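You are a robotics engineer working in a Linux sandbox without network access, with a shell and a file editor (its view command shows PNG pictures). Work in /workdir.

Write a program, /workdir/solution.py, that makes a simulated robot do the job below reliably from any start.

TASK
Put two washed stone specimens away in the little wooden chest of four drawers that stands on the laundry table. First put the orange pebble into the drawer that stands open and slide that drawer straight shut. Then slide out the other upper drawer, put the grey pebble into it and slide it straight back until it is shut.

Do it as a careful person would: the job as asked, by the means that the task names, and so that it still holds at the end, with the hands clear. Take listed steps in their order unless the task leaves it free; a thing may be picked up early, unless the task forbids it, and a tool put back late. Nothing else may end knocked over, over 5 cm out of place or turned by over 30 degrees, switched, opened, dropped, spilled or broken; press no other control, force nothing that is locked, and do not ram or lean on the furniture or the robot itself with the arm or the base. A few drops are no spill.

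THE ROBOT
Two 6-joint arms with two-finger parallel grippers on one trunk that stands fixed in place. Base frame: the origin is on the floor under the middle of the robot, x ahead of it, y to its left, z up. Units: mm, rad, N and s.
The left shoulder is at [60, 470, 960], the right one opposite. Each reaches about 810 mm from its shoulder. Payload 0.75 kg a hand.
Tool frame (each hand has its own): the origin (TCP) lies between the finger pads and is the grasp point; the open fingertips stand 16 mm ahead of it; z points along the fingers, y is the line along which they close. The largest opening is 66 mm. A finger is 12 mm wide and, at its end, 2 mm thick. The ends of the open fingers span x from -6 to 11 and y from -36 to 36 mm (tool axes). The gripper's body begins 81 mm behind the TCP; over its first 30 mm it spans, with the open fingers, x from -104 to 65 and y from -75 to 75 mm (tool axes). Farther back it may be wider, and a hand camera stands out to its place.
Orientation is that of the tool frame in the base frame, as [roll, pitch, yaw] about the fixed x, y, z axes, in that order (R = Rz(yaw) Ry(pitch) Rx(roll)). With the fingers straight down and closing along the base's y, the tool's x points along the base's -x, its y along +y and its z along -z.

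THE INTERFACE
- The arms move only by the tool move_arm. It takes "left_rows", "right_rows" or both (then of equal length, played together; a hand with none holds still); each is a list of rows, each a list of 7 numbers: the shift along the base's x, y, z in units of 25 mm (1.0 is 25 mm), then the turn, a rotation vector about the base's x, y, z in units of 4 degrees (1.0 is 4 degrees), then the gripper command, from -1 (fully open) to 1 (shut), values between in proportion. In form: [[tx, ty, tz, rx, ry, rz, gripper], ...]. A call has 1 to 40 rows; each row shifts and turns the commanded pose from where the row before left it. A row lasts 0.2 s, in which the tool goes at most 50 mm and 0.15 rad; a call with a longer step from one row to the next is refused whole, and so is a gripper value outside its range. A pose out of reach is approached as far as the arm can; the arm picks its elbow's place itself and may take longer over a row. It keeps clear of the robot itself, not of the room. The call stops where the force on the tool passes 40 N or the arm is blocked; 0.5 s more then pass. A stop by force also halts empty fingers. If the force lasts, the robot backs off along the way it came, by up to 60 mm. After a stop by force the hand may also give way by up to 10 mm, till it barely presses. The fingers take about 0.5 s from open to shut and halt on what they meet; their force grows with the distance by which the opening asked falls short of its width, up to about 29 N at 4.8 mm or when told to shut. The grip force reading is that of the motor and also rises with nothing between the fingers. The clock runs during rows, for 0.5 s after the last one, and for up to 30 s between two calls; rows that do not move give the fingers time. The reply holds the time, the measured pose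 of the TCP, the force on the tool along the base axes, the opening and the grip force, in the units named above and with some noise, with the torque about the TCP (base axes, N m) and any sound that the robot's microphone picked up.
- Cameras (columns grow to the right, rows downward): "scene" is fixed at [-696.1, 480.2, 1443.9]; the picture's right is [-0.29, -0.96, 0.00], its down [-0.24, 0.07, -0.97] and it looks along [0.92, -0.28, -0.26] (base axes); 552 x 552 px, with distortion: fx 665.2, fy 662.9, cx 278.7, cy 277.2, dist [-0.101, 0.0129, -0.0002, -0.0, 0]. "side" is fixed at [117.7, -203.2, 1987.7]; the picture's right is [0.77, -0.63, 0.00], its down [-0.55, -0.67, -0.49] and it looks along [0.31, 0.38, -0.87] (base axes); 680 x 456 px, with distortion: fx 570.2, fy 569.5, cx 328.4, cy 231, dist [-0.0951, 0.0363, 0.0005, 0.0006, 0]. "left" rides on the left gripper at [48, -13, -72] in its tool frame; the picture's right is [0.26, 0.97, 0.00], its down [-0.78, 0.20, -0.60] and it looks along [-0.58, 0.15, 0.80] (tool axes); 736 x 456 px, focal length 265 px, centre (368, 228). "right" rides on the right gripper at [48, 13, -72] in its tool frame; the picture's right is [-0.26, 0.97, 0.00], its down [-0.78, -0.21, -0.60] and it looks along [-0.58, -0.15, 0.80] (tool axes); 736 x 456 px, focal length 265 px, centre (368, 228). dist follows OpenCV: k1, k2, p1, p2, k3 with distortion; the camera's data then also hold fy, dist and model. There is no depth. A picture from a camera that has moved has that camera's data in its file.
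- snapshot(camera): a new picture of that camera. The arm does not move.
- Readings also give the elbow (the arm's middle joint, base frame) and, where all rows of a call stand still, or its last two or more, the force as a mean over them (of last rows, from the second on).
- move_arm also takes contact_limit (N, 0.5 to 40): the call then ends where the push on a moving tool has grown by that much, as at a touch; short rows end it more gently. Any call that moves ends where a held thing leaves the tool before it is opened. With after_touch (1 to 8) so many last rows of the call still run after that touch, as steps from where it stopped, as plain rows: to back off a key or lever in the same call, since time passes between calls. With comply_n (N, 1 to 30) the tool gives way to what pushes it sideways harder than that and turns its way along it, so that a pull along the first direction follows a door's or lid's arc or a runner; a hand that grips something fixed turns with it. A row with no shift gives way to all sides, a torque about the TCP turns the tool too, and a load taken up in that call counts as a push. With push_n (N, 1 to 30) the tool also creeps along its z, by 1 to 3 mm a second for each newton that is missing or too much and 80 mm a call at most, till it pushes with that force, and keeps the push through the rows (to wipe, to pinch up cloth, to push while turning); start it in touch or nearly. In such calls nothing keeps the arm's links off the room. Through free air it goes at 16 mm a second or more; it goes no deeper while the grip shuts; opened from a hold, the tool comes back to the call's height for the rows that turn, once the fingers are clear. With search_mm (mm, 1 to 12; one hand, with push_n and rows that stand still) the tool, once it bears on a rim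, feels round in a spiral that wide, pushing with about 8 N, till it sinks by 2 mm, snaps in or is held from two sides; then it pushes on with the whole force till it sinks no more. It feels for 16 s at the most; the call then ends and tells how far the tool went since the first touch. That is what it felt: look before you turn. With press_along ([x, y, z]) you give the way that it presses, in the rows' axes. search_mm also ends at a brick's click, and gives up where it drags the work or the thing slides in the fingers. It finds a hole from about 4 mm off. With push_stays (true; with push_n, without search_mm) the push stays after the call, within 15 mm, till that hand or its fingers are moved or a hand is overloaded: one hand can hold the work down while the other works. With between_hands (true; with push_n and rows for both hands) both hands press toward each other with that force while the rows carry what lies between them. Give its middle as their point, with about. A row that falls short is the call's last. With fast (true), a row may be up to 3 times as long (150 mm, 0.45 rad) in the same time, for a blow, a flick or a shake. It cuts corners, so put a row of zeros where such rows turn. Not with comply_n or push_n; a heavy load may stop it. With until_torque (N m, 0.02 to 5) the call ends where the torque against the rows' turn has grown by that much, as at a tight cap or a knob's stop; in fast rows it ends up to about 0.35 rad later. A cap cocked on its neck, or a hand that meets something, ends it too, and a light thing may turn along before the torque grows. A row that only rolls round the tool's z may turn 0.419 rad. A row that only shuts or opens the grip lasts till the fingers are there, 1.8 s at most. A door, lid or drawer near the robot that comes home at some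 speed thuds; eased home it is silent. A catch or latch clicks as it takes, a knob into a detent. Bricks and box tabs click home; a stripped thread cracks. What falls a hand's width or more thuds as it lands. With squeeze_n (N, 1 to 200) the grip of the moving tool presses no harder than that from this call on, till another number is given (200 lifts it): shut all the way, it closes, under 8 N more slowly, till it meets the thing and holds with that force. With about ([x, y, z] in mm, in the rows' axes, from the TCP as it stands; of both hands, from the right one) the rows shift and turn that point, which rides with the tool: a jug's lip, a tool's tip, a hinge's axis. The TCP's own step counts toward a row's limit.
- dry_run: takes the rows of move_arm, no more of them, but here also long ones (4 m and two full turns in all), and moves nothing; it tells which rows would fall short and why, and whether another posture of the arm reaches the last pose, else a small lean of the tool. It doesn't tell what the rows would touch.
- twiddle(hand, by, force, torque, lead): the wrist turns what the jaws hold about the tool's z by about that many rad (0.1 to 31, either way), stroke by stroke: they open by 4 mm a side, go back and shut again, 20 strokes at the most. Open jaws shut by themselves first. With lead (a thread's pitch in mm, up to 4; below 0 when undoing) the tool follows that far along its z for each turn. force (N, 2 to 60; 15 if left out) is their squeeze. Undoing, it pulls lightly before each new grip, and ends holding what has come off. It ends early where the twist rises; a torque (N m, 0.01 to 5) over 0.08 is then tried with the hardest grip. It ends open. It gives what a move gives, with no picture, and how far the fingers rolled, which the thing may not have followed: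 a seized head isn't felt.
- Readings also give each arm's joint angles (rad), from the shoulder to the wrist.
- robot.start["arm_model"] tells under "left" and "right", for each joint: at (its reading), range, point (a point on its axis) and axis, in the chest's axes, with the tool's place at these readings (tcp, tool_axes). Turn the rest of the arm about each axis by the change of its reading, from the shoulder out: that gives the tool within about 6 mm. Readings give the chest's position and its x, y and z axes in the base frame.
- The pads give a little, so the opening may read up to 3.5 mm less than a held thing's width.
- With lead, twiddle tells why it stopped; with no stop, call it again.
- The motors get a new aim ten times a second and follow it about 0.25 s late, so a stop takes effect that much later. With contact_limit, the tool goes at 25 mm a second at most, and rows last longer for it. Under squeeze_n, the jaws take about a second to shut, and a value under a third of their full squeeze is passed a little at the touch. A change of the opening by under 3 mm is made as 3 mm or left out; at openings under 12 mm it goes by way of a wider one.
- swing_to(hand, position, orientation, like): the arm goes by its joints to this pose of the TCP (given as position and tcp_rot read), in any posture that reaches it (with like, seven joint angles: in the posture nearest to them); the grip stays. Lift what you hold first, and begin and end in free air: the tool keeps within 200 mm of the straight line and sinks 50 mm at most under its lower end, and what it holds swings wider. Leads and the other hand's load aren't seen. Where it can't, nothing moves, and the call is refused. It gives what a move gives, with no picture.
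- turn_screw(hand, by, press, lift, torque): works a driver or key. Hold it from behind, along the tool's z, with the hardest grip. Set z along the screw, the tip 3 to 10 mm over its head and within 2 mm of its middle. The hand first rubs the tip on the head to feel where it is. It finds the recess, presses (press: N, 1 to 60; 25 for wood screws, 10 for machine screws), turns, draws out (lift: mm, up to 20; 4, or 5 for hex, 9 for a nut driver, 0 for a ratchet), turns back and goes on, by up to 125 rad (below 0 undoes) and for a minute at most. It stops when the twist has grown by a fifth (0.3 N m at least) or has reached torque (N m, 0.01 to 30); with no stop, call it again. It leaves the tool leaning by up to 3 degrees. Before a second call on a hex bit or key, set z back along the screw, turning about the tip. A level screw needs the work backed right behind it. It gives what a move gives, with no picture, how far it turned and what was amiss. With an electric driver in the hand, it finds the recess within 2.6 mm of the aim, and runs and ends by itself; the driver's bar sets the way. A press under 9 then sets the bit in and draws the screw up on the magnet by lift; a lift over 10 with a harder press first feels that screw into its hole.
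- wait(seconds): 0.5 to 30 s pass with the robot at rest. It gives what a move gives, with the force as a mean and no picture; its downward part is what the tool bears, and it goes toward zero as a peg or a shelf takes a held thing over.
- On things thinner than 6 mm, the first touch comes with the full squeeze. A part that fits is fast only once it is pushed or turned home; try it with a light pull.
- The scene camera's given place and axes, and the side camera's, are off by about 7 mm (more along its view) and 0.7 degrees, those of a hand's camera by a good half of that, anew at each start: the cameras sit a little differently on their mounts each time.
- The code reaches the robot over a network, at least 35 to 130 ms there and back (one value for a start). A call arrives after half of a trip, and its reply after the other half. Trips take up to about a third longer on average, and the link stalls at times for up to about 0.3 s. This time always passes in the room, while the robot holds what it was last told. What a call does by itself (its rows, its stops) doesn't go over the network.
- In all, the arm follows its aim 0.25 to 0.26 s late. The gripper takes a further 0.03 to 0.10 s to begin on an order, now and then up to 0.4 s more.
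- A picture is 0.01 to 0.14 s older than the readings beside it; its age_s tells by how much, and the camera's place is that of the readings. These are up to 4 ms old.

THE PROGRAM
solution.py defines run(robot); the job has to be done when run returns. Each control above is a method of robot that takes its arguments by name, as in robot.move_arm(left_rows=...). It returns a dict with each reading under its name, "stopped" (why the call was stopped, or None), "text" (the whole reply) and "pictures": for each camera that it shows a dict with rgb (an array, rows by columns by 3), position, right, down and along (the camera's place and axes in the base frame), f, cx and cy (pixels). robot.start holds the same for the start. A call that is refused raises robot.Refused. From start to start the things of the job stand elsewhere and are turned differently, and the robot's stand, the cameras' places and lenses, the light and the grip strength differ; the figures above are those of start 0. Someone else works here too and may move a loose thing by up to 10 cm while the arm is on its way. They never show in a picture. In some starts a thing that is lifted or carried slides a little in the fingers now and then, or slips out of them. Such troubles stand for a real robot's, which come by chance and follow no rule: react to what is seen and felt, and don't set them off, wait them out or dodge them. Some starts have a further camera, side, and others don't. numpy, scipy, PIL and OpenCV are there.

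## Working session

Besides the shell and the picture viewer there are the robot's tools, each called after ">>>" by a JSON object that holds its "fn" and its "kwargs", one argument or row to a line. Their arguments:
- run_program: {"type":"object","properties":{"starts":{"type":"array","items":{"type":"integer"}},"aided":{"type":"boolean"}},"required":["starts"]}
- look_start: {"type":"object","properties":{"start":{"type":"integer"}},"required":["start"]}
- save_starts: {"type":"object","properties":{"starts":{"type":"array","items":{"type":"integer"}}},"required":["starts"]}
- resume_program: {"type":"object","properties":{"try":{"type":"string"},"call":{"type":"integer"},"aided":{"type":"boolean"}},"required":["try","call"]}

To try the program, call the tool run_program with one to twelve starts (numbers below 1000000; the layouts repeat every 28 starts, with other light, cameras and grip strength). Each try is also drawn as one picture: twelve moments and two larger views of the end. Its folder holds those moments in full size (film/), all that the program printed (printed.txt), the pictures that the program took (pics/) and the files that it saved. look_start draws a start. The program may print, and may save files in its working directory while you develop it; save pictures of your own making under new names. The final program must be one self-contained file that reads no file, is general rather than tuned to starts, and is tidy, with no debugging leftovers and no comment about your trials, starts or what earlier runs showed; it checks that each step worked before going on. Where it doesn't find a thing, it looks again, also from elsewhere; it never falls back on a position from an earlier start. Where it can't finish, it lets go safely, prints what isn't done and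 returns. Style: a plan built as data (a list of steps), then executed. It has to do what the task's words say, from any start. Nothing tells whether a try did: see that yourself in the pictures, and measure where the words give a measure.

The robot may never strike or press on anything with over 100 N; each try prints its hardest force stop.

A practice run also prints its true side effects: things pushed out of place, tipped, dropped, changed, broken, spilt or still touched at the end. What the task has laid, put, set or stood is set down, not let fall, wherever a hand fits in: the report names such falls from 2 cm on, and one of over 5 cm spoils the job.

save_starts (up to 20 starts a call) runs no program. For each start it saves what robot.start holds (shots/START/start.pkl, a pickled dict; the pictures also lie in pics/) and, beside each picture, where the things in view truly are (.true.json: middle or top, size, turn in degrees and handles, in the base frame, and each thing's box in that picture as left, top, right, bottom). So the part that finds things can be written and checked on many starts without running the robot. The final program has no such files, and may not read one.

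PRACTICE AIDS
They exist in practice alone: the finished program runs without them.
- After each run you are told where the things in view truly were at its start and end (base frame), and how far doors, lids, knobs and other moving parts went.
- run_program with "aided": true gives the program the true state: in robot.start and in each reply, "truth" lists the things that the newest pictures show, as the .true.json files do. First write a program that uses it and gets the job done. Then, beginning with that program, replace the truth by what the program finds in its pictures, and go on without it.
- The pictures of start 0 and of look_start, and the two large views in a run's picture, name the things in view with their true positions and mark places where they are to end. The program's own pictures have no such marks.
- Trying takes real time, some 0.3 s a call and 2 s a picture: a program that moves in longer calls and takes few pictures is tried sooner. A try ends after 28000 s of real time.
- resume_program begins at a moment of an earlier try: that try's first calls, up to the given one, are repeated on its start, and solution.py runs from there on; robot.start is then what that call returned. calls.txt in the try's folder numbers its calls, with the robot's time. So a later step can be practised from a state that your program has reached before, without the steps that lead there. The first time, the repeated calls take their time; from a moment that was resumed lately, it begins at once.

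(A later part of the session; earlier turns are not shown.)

View /workdir/dev/out.png

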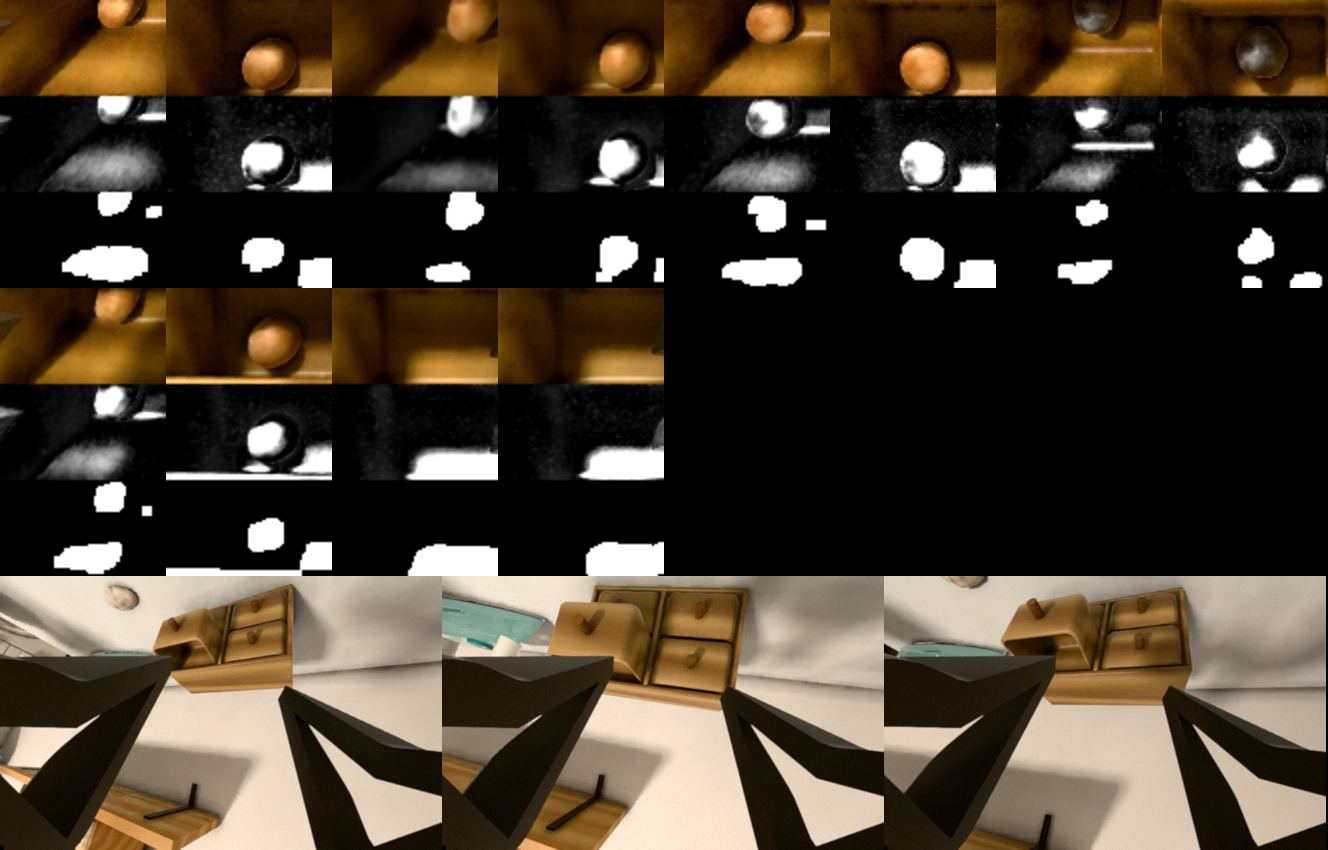

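```bash
cd /workdir && ls && wc -l src/*.py && cat src/90_job.py
```

```text
dev
pics
runs
shots
solution.py
src
start0
   88 src/10_geometry.py
  107 src/20_model.py
  217 src/30_pictures.py
  158 src/40_estimate.py
  137 src/50_finding.py
   59 src/60_room.py
  161 src/70_arm.py
  161 src/80_planning.py
  361 src/90_job.py
 1449 total
# -------------------------------------------------------------------------------------- the job

SURVEY = ((0.6, 0.9, 320), (0.85, 0.5, 250), (0.45, 0.7, 260))
SEARCH_PLACES = [(x, y) for y in (100, -100, 300, -280, 480) for x in (330, 520)]
DRAWER_STATES = [(0, DRAWER_TRAVEL), (DRAWER_TRAVEL, 0), (0, 35), (35, 0)]
SHUT, WIDE_OPEN = 1.5, DRAWER_TRAVEL - 2
FALL_LIMIT = 42.0


class Job:
    """The steps of the job. Each checks its result and raises Trouble if it failed; it may then be repeated."""

    def __init__(self, robot):
        self.robot, self.estimate = robot, Estimate()
        self.arms = [Arm(robot, hand, self.estimate) for hand in SIDES]
        self.views = [self.arms[list(SIDES).index(name)].view(picture) if name in SIDES else View(picture)
                      for name, picture in robot.start["pictures"].items()]
        self.drawers = {}
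        self.home = None

    # Moving about

    def other(self, arm):
        return self.arms[1 - self.arms.index(arm)]

    def travel(self, arm, pose):
        end, lead_in = arm.joints(pose), []
        if arm.parked:
            lead_in = [rest_posture(arm.q[0]), rest_posture(end[0])]
            arm.parked = False
        arm.sweep(*lead_in, *plan_route(arm, self.other(arm), (lead_in or [arm.q])[-1], end))
        if np.abs(arm.q - end).max() > 0.05:
            arm.align()
            arm.sweep(*plan_route(arm, self.other(arm), arm.q, end))

    def park(self, arm):
        if not arm.parked:
            if arm.load is None:
                arm.set_opening(FULL_OPENING)
            arm.sweep(*plan_route(arm, self.other(arm), arm.q, rest_posture(arm.q[0])), rest_posture(0.35))
            arm.parked = True

    def engage(self, arm):
        """Have the other arm make way for this one, whose errors are then measured on the chest."""
        self.park(self.other(arm))
        if not arm.calibrated:
            views = self.survey(arm, self.estimate.chest.p)
            arm.calibrated = self.estimate.absorb(views) or self.lock_chest(views, [self.estimate.openings])
        if not arm.calibrated:
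            self.find_chest(arm, [self.estimate.openings])

    # Looking

    def look(self, arm):
        self.views = self.views[-7:] + [arm.view()]
        return self.views[-1]

    def look_from(self, arm, target, tilt, heading, distance, roll=0.0):
        pose = viewpoint(arm, self.other(arm), target, tilt, heading, distance, roll)
        if pose is None:
            return None
        self.travel(arm, pose)
        return self.look(arm)

    def fixed_views(self):
        return [View(self.robot.snapshot(camera=name)["pictures"][name])
                for name in self.robot.start["pictures"] if name not in SIDES]

    def survey(self, arm, place):
        """Pictures from three sides of a chest that stands about there."""
        target = np.r_[place[:2], self.estimate.table + 80]
        views = [self.look_from(arm, target, tilt, share * arm.bearing(target), distance)
                 for tilt, share, distance in SURVEY]
        return [view for view in views if view]

    def lock_chest(self, views, states):
        """Match the chest afresh, wherever the pictures show it."""
        rivals = [self.estimate.supposing(place, state)
                  for place in chest_guesses(views, self.estimate, 2) for state in states]
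        found = len(views) > 1 and bool(rivals) and self.estimate.absorb(views, rivals)
        if found:
            self.home = self.estimate.chest
        return found

    def find_chest(self, arm, states):
        guesses = chest_guesses(self.fixed_views() + [view for view in self.views if view.hand], self.estimate)
        for place in guesses + [(600, y) for y in (100, -150, 350)]:
            self.estimate.put_chest(*place[:2], 0)
            if self.lock_chest(self.survey(arm, place), states):
                arm.calibrated = True
                return
        raise Trouble("the chest was not found")

    def check_chest(self, arm):
        """Bring the chest's place up to date from where the hand is; if it is not there, seek it."""
        if not self.estimate.absorb([self.look(arm)]):
            self.estimate.loosen_chest(6)
            if not self.estimate.absorb(self.survey(arm, self.estimate.chest.p)):
                self.find_chest(arm, [self.estimate.openings] + [(0, 0)] + DRAWER_STATES)
            raise Trouble("the chest was not seen where it was expected")

    def leads(self, pebble, views):
        """Places where the pictures suggest that a pebble lies, the likeliest first."""
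        seen = [sighting for view in views
                for sighting in sightings(view, self.estimate.camera(view), pebble, self.estimate.table)[:3]]
        if not seen:
            return []
        centres, scores = np.array([s.stone.centre for s in seen]), np.array([s.score for s in seen])
        apart = np.linalg.norm(centres[:, None] - centres, axis=2)
        places = []
        while (support := (apart < 55) @ scores).max() > 0.15:
            near = apart[support.argmax()] < 55
            places.append(np.average(centres[near], axis=0, weights=scores[near] + 1e-9))
            scores[near] = 0
        return places[:3]

    def spot(self, view, pebble):
        """The pebble on the table, if a hand's picture shows it plainly and from near by."""
        camera = self.estimate.camera(view)
        return next((sighting.stone for sighting in sightings(view, camera, pebble, self.estimate.table)
                     if sighting.score > 0.45 and sighting.whole
                     and np.linalg.norm(sighting.stone.centre - camera.p) < 380), None)

    def find_pebble(self, pebble, arm):
        """Look where the pebble seems to be, then all over the table."""
        def places():
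            yield from self.leads(pebble, self.views)
            yield from self.leads(pebble, self.fixed_views() + self.views[-3:])
            for x, y in SEARCH_PLACES:
                yield np.array([x, y, self.estimate.table])
                yield from self.leads(pebble, self.views[-1:])[:1]

        for place in places():
            for looker in (arm, self.other(arm)):
                if viewpoint(looker, self.other(looker), place, 0.15, looker.bearing(place), 210):
                    self.engage(looker)
                    view = self.look_from(looker, place, 0.15, looker.bearing(place), 210)
                    stone = view and self.spot(view, pebble)
                    if stone:
                        return stone
                    break
        raise Trouble(f"the {pebble.name} was not found")

    # Handling the pebbles

    def pick(self, arm, pebble, stone):
        self.engage(arm)
        arm.set_opening(PEBBLE_OPENING)
        for distance in (80, 45):
            grasp = self.grasp_for(arm, pebble, stone)
            self.travel(arm, backed(grasp, distance))
            last, stone = stone, self.spot(self.look(arm), pebble)
            if stone is None or np.linalg.norm(stone.centre - last.centre) > 20:
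                self.views = self.views[-1:]
                raise Trouble(f"the {pebble.name} is no longer where it was seen")
        grasp = holding(PEBBLE_HOLD, stone.centre, grasp.R)
        way_out = [grasp, backed(grasp, 10).shifted(8 * UP), backed(grasp, 60).shifted(12 * UP)]
        self.views = []
        try:
            arm.glide(backed(grasp, 25), backed(grasp, 3), step=6)
            arm.settle(grasp)
            arm.open_to(0)
            if arm.opening < LEAST_PEBBLE_WIDTH:
                arm.open_to(PEBBLE_OPENING)
                raise Trouble(f"the fingers missed the {pebble.name}")
            arm.load = stone.inside(grasp)
        finally:
            arm.back_out(way_out)
        if arm.load is None:
            raise Trouble(f"the {pebble.name} slipped out")

    def grasp_for(self, arm, pebble, stone):
        grasp = plan_grasp(arm, stone)
        if grasp is None:
            raise Trouble(f"the {arm.hand} hand cannot get at the {pebble.name}")
        return grasp

    def let_go(self, arm):
        arm.load = None
        arm.open_to(arm.opening + RELEASE_PLAY)

    def lower_into(self, arm, drawer):
        front = self.estimate.chest.outer([-30, DRAWER_Y[drawer] / 2, 100])
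        if not self.look_from(arm, front, 0.6, 0.6 * arm.bearing(front), 230):
            raise Trouble("the drawer cannot be looked at")
        self.check_chest(arm)
        fall, way = plan_descent(arm, arm.load, drawer)
        if fall > FALL_LIMIT + 4:
            raise Trouble("the hand does not get far enough into the drawer")
        self.travel(arm, way[0])
        self.check_chest(arm)
        fall, way = plan_descent(arm, arm.load, drawer)
        arm.settle(way[0])
        try:
            arm.follow([arm.joints(pose) for pose in way[1::2] + way[-1:]], free=False)
            self.let_go(arm)
        finally:
            arm.back_out(way[::-2] + way[:1])

    def look_into(self, arm, drawer):
        arm.set_opening(FULL_OPENING)
        floor = self.estimate.chest.outer([-22, DRAWER_Y[drawer], DRAWER_FLOOR + 15])
        for roll in (0, 2.4 * SIDES[arm.hand]):
            view = self.look_from(arm, floor, 0.2, arm.bearing(floor), 170, roll)
            if view:
                self.estimate.absorb([view])

    # Handling the drawers

    def knob_arm(self, drawer):
        """The arm that reaches a drawer's knob with the less reaching, and its tool axes."""
        knob = self.estimate.chest.outer(knob_middle(drawer, 0))
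        for arm in sorted(self.arms, key=lambda arm: np.linalg.norm(knob - shoulder(arm.hand))):
            axes = plan_knob(arm, drawer)
            if axes is not None:
                return arm, axes
        raise Trouble("no hand reaches the knob")

    def track_drawer(self, arm, drawer, knob):
        """Find from a picture how much of the knob's way the drawer has gone, and how much the chest."""
        before = self.estimate.openings[drawer]
        most = np.clip(knob_middle(drawer, 0)[0] - self.estimate.chest.inner(knob)[0], 0, DRAWER_TRAVEL)
        openings = np.linspace(before, most, int(abs(most - before) / 7) + 2)
        return self.estimate.absorb([self.look(arm)], [self.estimate.slid(drawer, o, knob) for o in openings])

    @contextmanager
    def knob_held(self, arm, axes, drawer):
        def at_knob(distance):
            return knob_pose(self.estimate.chest, drawer, self.estimate.openings[drawer] + distance, axes)

        arm.set_opening(KNOB_OPENING)
        self.travel(arm, at_knob(50).shifted(10 * UP))
        self.check_chest(arm)
        arm.glide(at_knob(25))
        self.check_chest(arm)
        try:
            arm.glide(at_knob(0), step=5)
            arm.settle(at_knob(0))
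            arm.open_to(0)
            if not KNOB_RADIUS < arm.opening < 3 * KNOB_RADIUS:
                raise Trouble("the fingers missed the knob")
            yield
        finally:
            arm.glide(arm.pose, free=False)
            knob, outward = arm.pose.outer(KNOB_HOLD), -self.estimate.chest.R[:, 0]
            arm.open_to(KNOB_OPENING)
            arm.back_out([arm.pose, arm.pose.shifted(25 * outward), arm.pose.shifted(50 * outward + 15 * UP)])
            self.track_drawer(arm, drawer, knob)

    def slide(self, arm, axes, drawer, goal, lean):
        """Move a drawer by its knob toward an opening, bearing down, as long as the chest stays put."""
        with self.knob_held(arm, axes, drawer):
            chest, opening = self.estimate.chest, self.estimate.openings[drawer]
            for aim_at in np.linspace(opening, goal, int(abs(goal - opening) / 24) + 2)[1:]:
                first = opening + np.clip(aim_at - opening, -4, 4)
                arm.glide(*(knob_pose(chest, drawer, o, axes).shifted(-lean * UP) for o in (first, aim_at)),
                          step=4, free=False)
                opening = aim_at
                self.track_drawer(arm, drawer, arm.pose.outer(KNOB_HOLD))
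                beside = DRAWER_Y[drawer] * Y_AXIS
                if np.linalg.norm(self.estimate.chest.outer(beside) - chest.outer(beside)) > 10:
                    break

    @contextmanager
    def chest_held(self, helper, depth):
        """Have a hand press on the chest's top by aiming so far below it."""
        self.engage(helper)
        pose = plan_press(helper, self.estimate.chest)
        if pose is None:
            raise Trouble("the other hand cannot steady the chest")
        above = backed(pose, 25).shifted(30 * UP)
        helper.set_opening(30)
        self.travel(helper, above)
        try:
            helper.glide(pose.shifted(14 * UP), pose.shifted(3 * UP), step=5)
            command = helper.command
            helper.send(line(command, command.shifted(-depth * UP), 4))
            yield
        finally:
            helper.back_out([pose, pose.shifted(15 * UP), above])

    # The steps

    def survey_chest(self):
        self.find_chest(self.arms[0], DRAWER_STATES)
        first = int(np.argmax(self.estimate.openings))
        self.drawers = {"open": first, "other": 1 - first}

    def stow(self, pebble, which):
        drawer = self.drawers[which]
        typical = Stone(PEBBLE_HOLD, np.diag([pebble.width, pebble.width, pebble.height]) ** 2 / 4)
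        falls = {arm: plan_descent(arm, typical, drawer)[0] for arm in self.arms}
        placers = sorted((arm for arm in self.arms if falls[arm] < FALL_LIMIT), key=falls.get)
        if not placers:
            raise Trouble("no hand gets far enough into the drawer")
        arm = next((arm for arm in self.arms if arm.load), None)
        if arm is None:
            stone = self.find_pebble(pebble, placers[0])
            arm = next((arm for arm in placers if plan_grasp(arm, stone)), placers[0])
            self.pick(arm, pebble, stone)
        self.lower_into(arm, drawer)
        self.look_into(arm, drawer)

    def shut(self, which):
        drawer = self.drawers[which]
        for lean in (18, 26, 34):
            arm, axes = self.knob_arm(drawer)
            self.engage(arm)
            self.slide(arm, axes, drawer, -7, lean)
            if self.estimate.openings[drawer] < SHUT:
                return
        raise Trouble("the drawer does not shut")

    def slide_out(self, which):
        drawer = self.drawers[which]
        for depth in (40, 50, 60):
            arm, axes = self.knob_arm(drawer)
            self.engage(arm)
            with self.chest_held(self.other(arm), depth):
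                self.slide(arm, axes, drawer, DRAWER_TRAVEL + 5, 8)
            if self.estimate.openings[drawer] > WIDE_OPEN:
                return
        raise Trouble("the drawer does not slide out")

    def rest(self):
        for arm in self.arms:
            self.park(arm)

    def recover(self):
        for arm in self.arms:
            if not arm.parked:
                arm.align()


PLAN = [
    ("find the chest and its open drawer", Job.survey_chest, ()),
    ("put the orange pebble into the open drawer", Job.stow, (ORANGE, "open")),
    ("slide that drawer shut", Job.shut, ("open",)),
    ("slide out the other upper drawer", Job.slide_out, ("other",)),
    ("put the grey pebble into it", Job.stow, (GREY, "other")),
    ("slide it shut", Job.shut, ("other",)),
    ("take the hands clear", Job.rest, ()),
]
ATTEMPTS = 5


def run(robot):
    job = Job(robot)
    for index, (name, step, arguments) in enumerate(PLAN):
        for _ in range(ATTEMPTS):
            try:
                step(job, *arguments)
                break
            except (Trouble, robot.Refused) as trouble:
                print(f"{name}: {trouble}")
                job.recover()
        else:
            job.rest()
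            print("Not done: " + "; ".join(entry[0] for entry in PLAN[index:-1]))
            return
    print("Done: both pebbles are in their drawers, and the drawers are shut.")
```

```bash
cd /workdir && cat src/70_arm.py src/80_planning.py
```

```text
# -------------------------------------------------------------------------------------- the arms

LEAST_PEBBLE_WIDTH = 12.0


def friction_band(hand, q):
    """By how much a command must lead the joints to turn them down (first row) or up."""
    tool, _, points = forward(hand, q)
    lever = np.linalg.norm((tool.p - 100 * tool.R[:, 2] - points[1])[:2])
    return np.array([[-5, 5 - 0.09 * lever, -18, -3, -7, -4], [2, 1, 1, 4, 5, 4]]) / 1000


class Arm:
    """Moves one arm by its true pose, making up for the sag and friction of its joints."""

    def __init__(self, robot, hand, estimate):
        self.robot, self.hand, self.estimate = robot, hand, estimate
        self.read(robot.start)
        self.command, self.goal, self.grip = None, self.q, -1.0
        self.rising = np.zeros(6, int)
        self.learned = np.zeros((2, 6))
        self.low = JOINT_LOW.copy()
        self.load = None
        self.parked, self.calibrated = True, False
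        self.nominal_mount = self.reading.inverse() @ View(robot.start["pictures"][hand]).camera
        self.mount_match = 0.0
        self.estimate.mounts[hand] = self.nominal_mount

    def read(self, reply):
        turn = Rotation.from_euler("xyz", reply[f"{self.hand}_tcp_rot"]).as_matrix()
        self.reading = Pose(np.array(reply[f"{self.hand}_position"], float), turn)
        self.q = inverse(self.hand, self.reading)
        self.posture = list(reply[f"{self.hand}_joint angles"])
        self.opening = reply[f"{self.hand}_grip_width"]

    @property
    def pose(self):
        return self.estimate.tool(self.hand, self.q)

    def points(self):
        hand = hand_points(self.hand, self.opening)
        return np.r_[hand, self.load.points()] if self.load else hand

    def joints(self, pose):
        return self.estimate.joints(self.hand, pose)

    def reaches(self, *poses, spare=0.05):
        return all((between(self.joints(pose), self.low, JOINT_HIGH) < -spare).all() for pose in poses)

    def bearing(self, point):
        x, y, _ = point - shoulder(self.hand)
        return np.arctan2(y, x)

    def view(self, picture=None):
        """A picture of the hand's camera; the fingers and their load are marked as hiding the rest."""
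        view = View(picture or self.robot.snapshot(camera=self.hand)["pictures"][self.hand])
        view.hand, view.q = self.hand, inverse(self.hand, view.camera @ self.nominal_mount.inverse())
        if self.mount_match < 0.9 and self.opening > FULL_OPENING - 1:
            mount, match = fit_mount(view, self.opening, self.nominal_mount)
            if match > max(self.mount_match, 0.6):
                self.estimate.mounts[self.hand], self.mount_match = mount, match
        mount = self.estimate.mounts[self.hand]
        for side in (1, -1):
            view.hide(mount.inner(finger_wedge(side, self.opening, 56)))
            view.hide(mount.inner(finger_root(side, self.opening)))
        if self.load:
            view.hide(mount.inner(self.load.points()), grow=15)
        return view

    def align(self):
        """Give the robot an absolute aim, so that it is known what the rows add up from."""
        self.command = forward(self.hand, self.q + friction_band(self.hand, self.q).mean(0))[0]
        orientation = Rotation.from_matrix(self.command.R).as_euler("xyz").tolist()
        self.read(self.robot.swing_to(hand=self.hand, position=self.command.p.tolist(),
                                      orientation=orientation, like=self.posture))

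    def send(self, poses):
        """Play commanded poses as rows."""
        rows = []
        for target in poses:
            for pose in line(self.command, target, 45, 0.14):
                change = self.command.change_to(pose)
                rows.append([*(change[:3] / 25).tolist(), *(np.degrees(change[3:]) / 4).tolist(), self.grip])
                self.command = pose
        for first in range(0, len(rows), 40):
            reply = self.robot.move_arm(**{f"{self.hand}_rows": rows[first:first + 40]})
            self.read(reply)
            dropped = self.load is not None and self.opening < LEAST_PEBBLE_WIDTH
            if reply["stopped"] or dropped:
                self.command, self.goal = self.reading, self.q
                if dropped:
                    self.load = None
                elif self.q[2] < self.low[2] + 0.2:
                    self.low[2] += 0.05
                raise Trouble(f"the {self.hand} arm stopped: {reply['stopped'] or 'it lost its load'}")

    def led(self, q, rising):
        return q + (friction_band(self.hand, q) + self.learned)[rising, range(6)]

    def follow(self, path, free=True):
        """Go through these joint readings, one a row; in free air, learn how the joints trail."""
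        if self.command is None:
            self.align()
        aims, standing, turned = [], self.q if free else self.goal, np.zeros(6)
        for q in path:
            rising = np.where(np.abs(q - standing) > 0.0015, q > standing, self.rising).astype(int)
            if not aims and (rising != self.rising).any():
                aims.append(self.led(standing, rising))
            moved = np.where((q > standing) == rising, q, standing)
            turned = np.where(rising == self.rising, turned, 0) + np.abs(moved - standing)
            standing, self.rising = moved, rising
            aims.append(self.led(q, rising))
        self.goal = path[-1]
        self.send([forward(self.hand, q)[0] for q in aims + aims[-1:]])
        if free:
            miss = np.clip(self.goal - self.q, -0.015, 0.015) * (turned > 0.002)
            self.learned[self.rising, range(6)] += 0.6 * miss
            self.learned[1 - self.rising, range(6)] += 0.2 * miss

    def glide(self, *poses, step=8.0, free=True):
        """Go along straight lines through true poses; in touch with something, go on from the last aim."""
        starts = (self.estimate.tool(self.hand, self.q if free else self.goal),) + poses
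        self.follow([self.joints(pose) for start, end in zip(starts, poses)
                     for pose in line(start, end, step, step / 120)], free)

    def sweep(self, *stations):
        """Go by the joints through these joint readings, starting and ending gently."""
        path = []
        for start, end in zip((self.q,) + stations, stations):
            span = np.linalg.norm(forward(self.hand, end)[0].p - forward(self.hand, start)[0].p)
            count = int(max(np.abs(end - start).max() / 0.085, span / 28)) + 2
            path += [start + (end - start) * (1 - np.cos(np.pi * (i + 1) / count)) / 2 for i in range(count)]
        self.follow(path)

    def settle(self, pose):
        """Correct what is left of the way to a true pose in free air."""
        for _ in range(4):
            miss = self.pose.change_to(pose)
            if max(np.linalg.norm(miss[:3]), 80 * np.linalg.norm(miss[3:])) < 1:
                return
            self.glide(pose)
        if np.linalg.norm(pose.p - self.pose.p) > 5:
            raise Trouble(f"the {self.hand} hand does not get to where it is sent")

    def back_out(self, way):
        """Go along a way that leads out of a tight place, from its nearest pose on, in spite of stops."""
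        for _ in range(4):
            nearest = int(np.argmin([np.linalg.norm(pose.p - self.pose.p) for pose in way]))
            with suppress(Trouble):
                return self.glide(*way[min(nearest + 1, len(way) - 1):])
        raise Trouble(f"the {self.hand} hand cannot back out")

    def set_opening(self, opening):
        """Have the fingers go to an opening during the next move."""
        self.grip = float(np.clip(1 - 2 * opening / FULL_OPENING, -1, 1))

    def open_to(self, opening):
        self.set_opening(opening)
        self.send([self.command] * 4)


# ------------------------------------------------------------------------------------- planning

PEBBLE_HOLD = np.array([1.5, 0.0, 10.0])
KNOB_HOLD = np.array([3.3, 0.0, 12.6])
PRESSING_TIP = np.array([11.0, 0.0, FINGERTIP])
PEBBLE_OPENING, KNOB_OPENING, RELEASE_PLAY = 58.0, 34.0, 7.0
LOW_THINGS = 30.0


def holding(point, place, axes):
    """The pose with these axes that has a point of the tool at a place."""
    return Pose(place - axes @ point, axes)


def backed(pose, distance):
    return pose.shifted(-distance * pose.R[:, 2])


def rest_posture(waist):
    """Joint readings that have the hand drawn in and high over all that stands on the table."""
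    return np.array([waist, -0.45, 1.4, 0.0, 1.95, 0.0])


def clearances(arm, other, poses):
    """For each pose, how far a hand keeps from the chest, from low things and from the other hand."""
    points = placed(poses, arm.points())
    apart = cKDTree(other.pose.outer(other.points())).query(points, distance_upper_bound=80)[0]
    return np.minimum(chest_clearance(arm.estimate, points),
                      np.minimum(points[..., 2] - arm.estimate.table - LOW_THINGS, apart - 10).min(-1))


def plan_route(arm, other, start, end):
    """Joint readings to sweep through on the way to end: none if the way is clear, else higher ones."""
    def raised(q, height):
        pose = arm.estimate.tool(arm.hand, q)
        higher = pose.shifted(height * UP + 0.5 * height * unit((shoulder(arm.hand) - pose.p) * [1, 1, 0]))
        return arm.joints(higher) if arm.reaches(higher) else q

    def shortfall(route):
        way = np.concatenate([np.linspace(a, b, 14) for a, b in zip([start] + route, route)])
        poses = [arm.estimate.tool(arm.hand, q) for q in way]
        room, places = clearances(arm, other, poses), np.array([pose.p for pose in poses])
        wanted = np.minimum(25, np.minimum(*(room[i] - 2 + 0.1 * np.linalg.norm(places - places[i], axis=1)
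                                             for i in (0, -1))))
        return max((wanted - room).max(), 0)

    routes = [[end]]
    for height in (50, 100, 170):
        routes += [[raised(start, height), end], [raised(end, height), end],
                   [raised(start, height), raised(end, height), end]]
    routes.append([raised(start, 60), rest_posture(start[0]), rest_posture(end[0]), raised(end, 60), end])
    return next((route for route in routes if not shortfall(route)), None) or min(routes, key=shortfall)


def viewpoint(arm, other, target, tilt, heading, distance, roll=0.0):
    """A pose that looks at a target past the fingers, flatter and from farther off if need be, or None."""
    sight = unit([-0.2, -0.05 * SIDES[arm.hand], 1])
    for flatter, farther in product(np.radians(range(0, 46, 5)), (0, 50, 100)):
        axes = aim(tilt + flatter, heading, heading + np.pi / 2 + roll)
        pose = holding(arm.estimate.mounts[arm.hand].p + sight * (distance + farther), target, axes)
        if arm.reaches(pose) and clearances(arm, other, [pose])[0] > 20:
            return pose
    return None


def plan_grasp(arm, stone):
    """The most upright pose that takes a lying pebble by a narrow side, or None."""
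    points, bearing, options = hand_points(arm.hand, PEBBLE_OPENING), arm.bearing(stone.centre), []
    for tilt, swerve, twist in product(np.radians(range(0, 56, 5)), np.radians(range(-60, 61, 20)),
                                       np.radians(range(-180, 180, 15))):
        axes = aim(tilt, bearing + swerve, bearing + swerve + np.pi / 2 + twist)
        closing = axes[:, 1]
        width = stone.width(closing)
        askew = np.linalg.norm(np.cross(closing, stone.shape @ closing)) / (width / 2) ** 2
        cost = width + 12 * tilt + 40 * abs(closing[2]) + 25 * askew + abs(swerve + twist) + 0.3 * abs(swerve)
        options.append((cost, axes))
    for _, axes in sorted(options, key=lambda option: option[0]):
        pose = holding(PEBBLE_HOLD, stone.centre, axes)
        if arm.reaches(pose, backed(pose, 80), pose.shifted(15 * UP), spare=0.06):
            way = placed([backed(pose, distance) for distance in (0, 25, 50, 80)], points)
            fingertips = points[:, 2] > 0
            heights = way[..., 2] - arm.estimate.table
            if (chest_clearance(arm.estimate, way).min() > 8 and heights[:, fingertips].min() > -1.5
                    and heights[:, ~fingertips].min() > 4):
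                return pose
    return None


def most_upright(arm, point, place, heading, closing):
    """The least tilted pose within reach that has a point of the tool at a place, or None."""
    low, high, found = -0.02, 1.2, None
    for _ in range(8):
        tilt = (low + high) / 2
        pose = holding(point, place, aim(tilt, heading, closing))
        if arm.reaches(pose):
            high, found = tilt, pose
        else:
            low = tilt
    return found


def descent(arm, load, drawer, heading, closing):
    """How far a held pebble falls after going down an open drawer as far as there is room, and the poses."""
    chest, openings = arm.estimate.chest, arm.estimate.openings
    hand = hand_points(arm.hand, load.width(Y_AXIS) + RELEASE_PLAY)
    points = np.r_[load.points(), hand[hand[:, 2] > -105]]
    middle = np.array([(DRAWER_FACE + DRAWER_WALL - openings[drawer]) / 2, DRAWER_Y[drawer]])
    sideways = corners(np.linspace(-2, 2, 5), np.linspace(-2, 2, 5), [0])
    centre, path, fall = np.r_[middle, CHEST_HEIGHT + 26], [], np.inf
    while fall > 2:
        centre = centre - 2 * UP
        pose = most_upright(arm, load.centre, chest.outer(centre), heading, closing)
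        if pose is None:
            break
        local = chest.inner(pose.outer(points))
        near = np.maximum(local[local[:, 2] < CHEST_HEIGHT + 7], [-np.inf, -np.inf, DRAWER_FLOOR + 7])
        room = chest_distance(sideways[:, None] + near, openings).min(1, initial=6)
        best = np.argmax(room - 0.03 * np.linalg.norm((centre + sideways)[:, :2] - middle, axis=1))
        if room[best] < 2 or local[:, 2].min() < DRAWER_FLOOR:
            break
        centre = centre + sideways[best]
        path.append(pose.shifted(chest.R @ sideways[best]))
        fall = centre[2] - load.width(pose.R[2]) / 2 - DRAWER_FLOOR
    return fall, path


def plan_descent(arm, load, drawer):
    """The least fall with which a held pebble can be let go in a drawer, and the way down to there."""
    chest, yaw = arm.estimate.chest, arm.estimate.yaw
    toward = arm.bearing(chest.outer(DRAWER_Y[drawer] * Y_AXIS)) - yaw
    return min((descent(arm, load, drawer, yaw + share * toward, yaw + np.pi / 2 + twist * share * toward)
                for share, twist in product((0.3, 0.55, 0.8), (0.3, 0.8))), key=lambda option: option[0])


def knob_pose(chest, drawer, opening, axes):
    """The tool's pose that holds a knob; axes are the tool's in the chest's frame."""
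    return chest @ holding(KNOB_HOLD, knob_middle(drawer, opening), axes)


def plan_knob(arm, drawer):
    """Tool axes, in the chest's frame, that reach a knob over all of its way, or None."""
    for roll, dip in product(np.radians([0, 15, 30, 45, 60]), np.radians([35, 45])):
        axes = rotation(X_AXIS * roll * SIDES[arm.hand]) @ aim(np.pi / 2 - dip, 0)
        ends = [knob_pose(arm.estimate.chest, drawer, opening, axes) for opening in (-12, DRAWER_TRAVEL + 50)]
        if arm.reaches(*ends, spare=0.08):
            return axes
    return None


def plan_press(arm, chest):
    """A pose that has the fingertips on the chest's top, with the elbow well bent, or None."""
    options = []
    for x, y, tilt in product((35, 25, 15), (55, 70, 85), np.radians(range(30, 76, 5))):
        spot = chest.outer([x, -y * SIDES[arm.hand], CHEST_HEIGHT])
        pose = holding(PRESSING_TIP, spot, aim(tilt, arm.bearing(spot)))
        if arm.reaches(pose, pose.shifted(20 * UP)):
            stretch = max(0, 1.0 - arm.joints(pose)[2])
            options.append((3 * stretch + tilt + (y - x) / 80, pose))
    return min(options, key=lambda option: option[0])[1] if options else None
```

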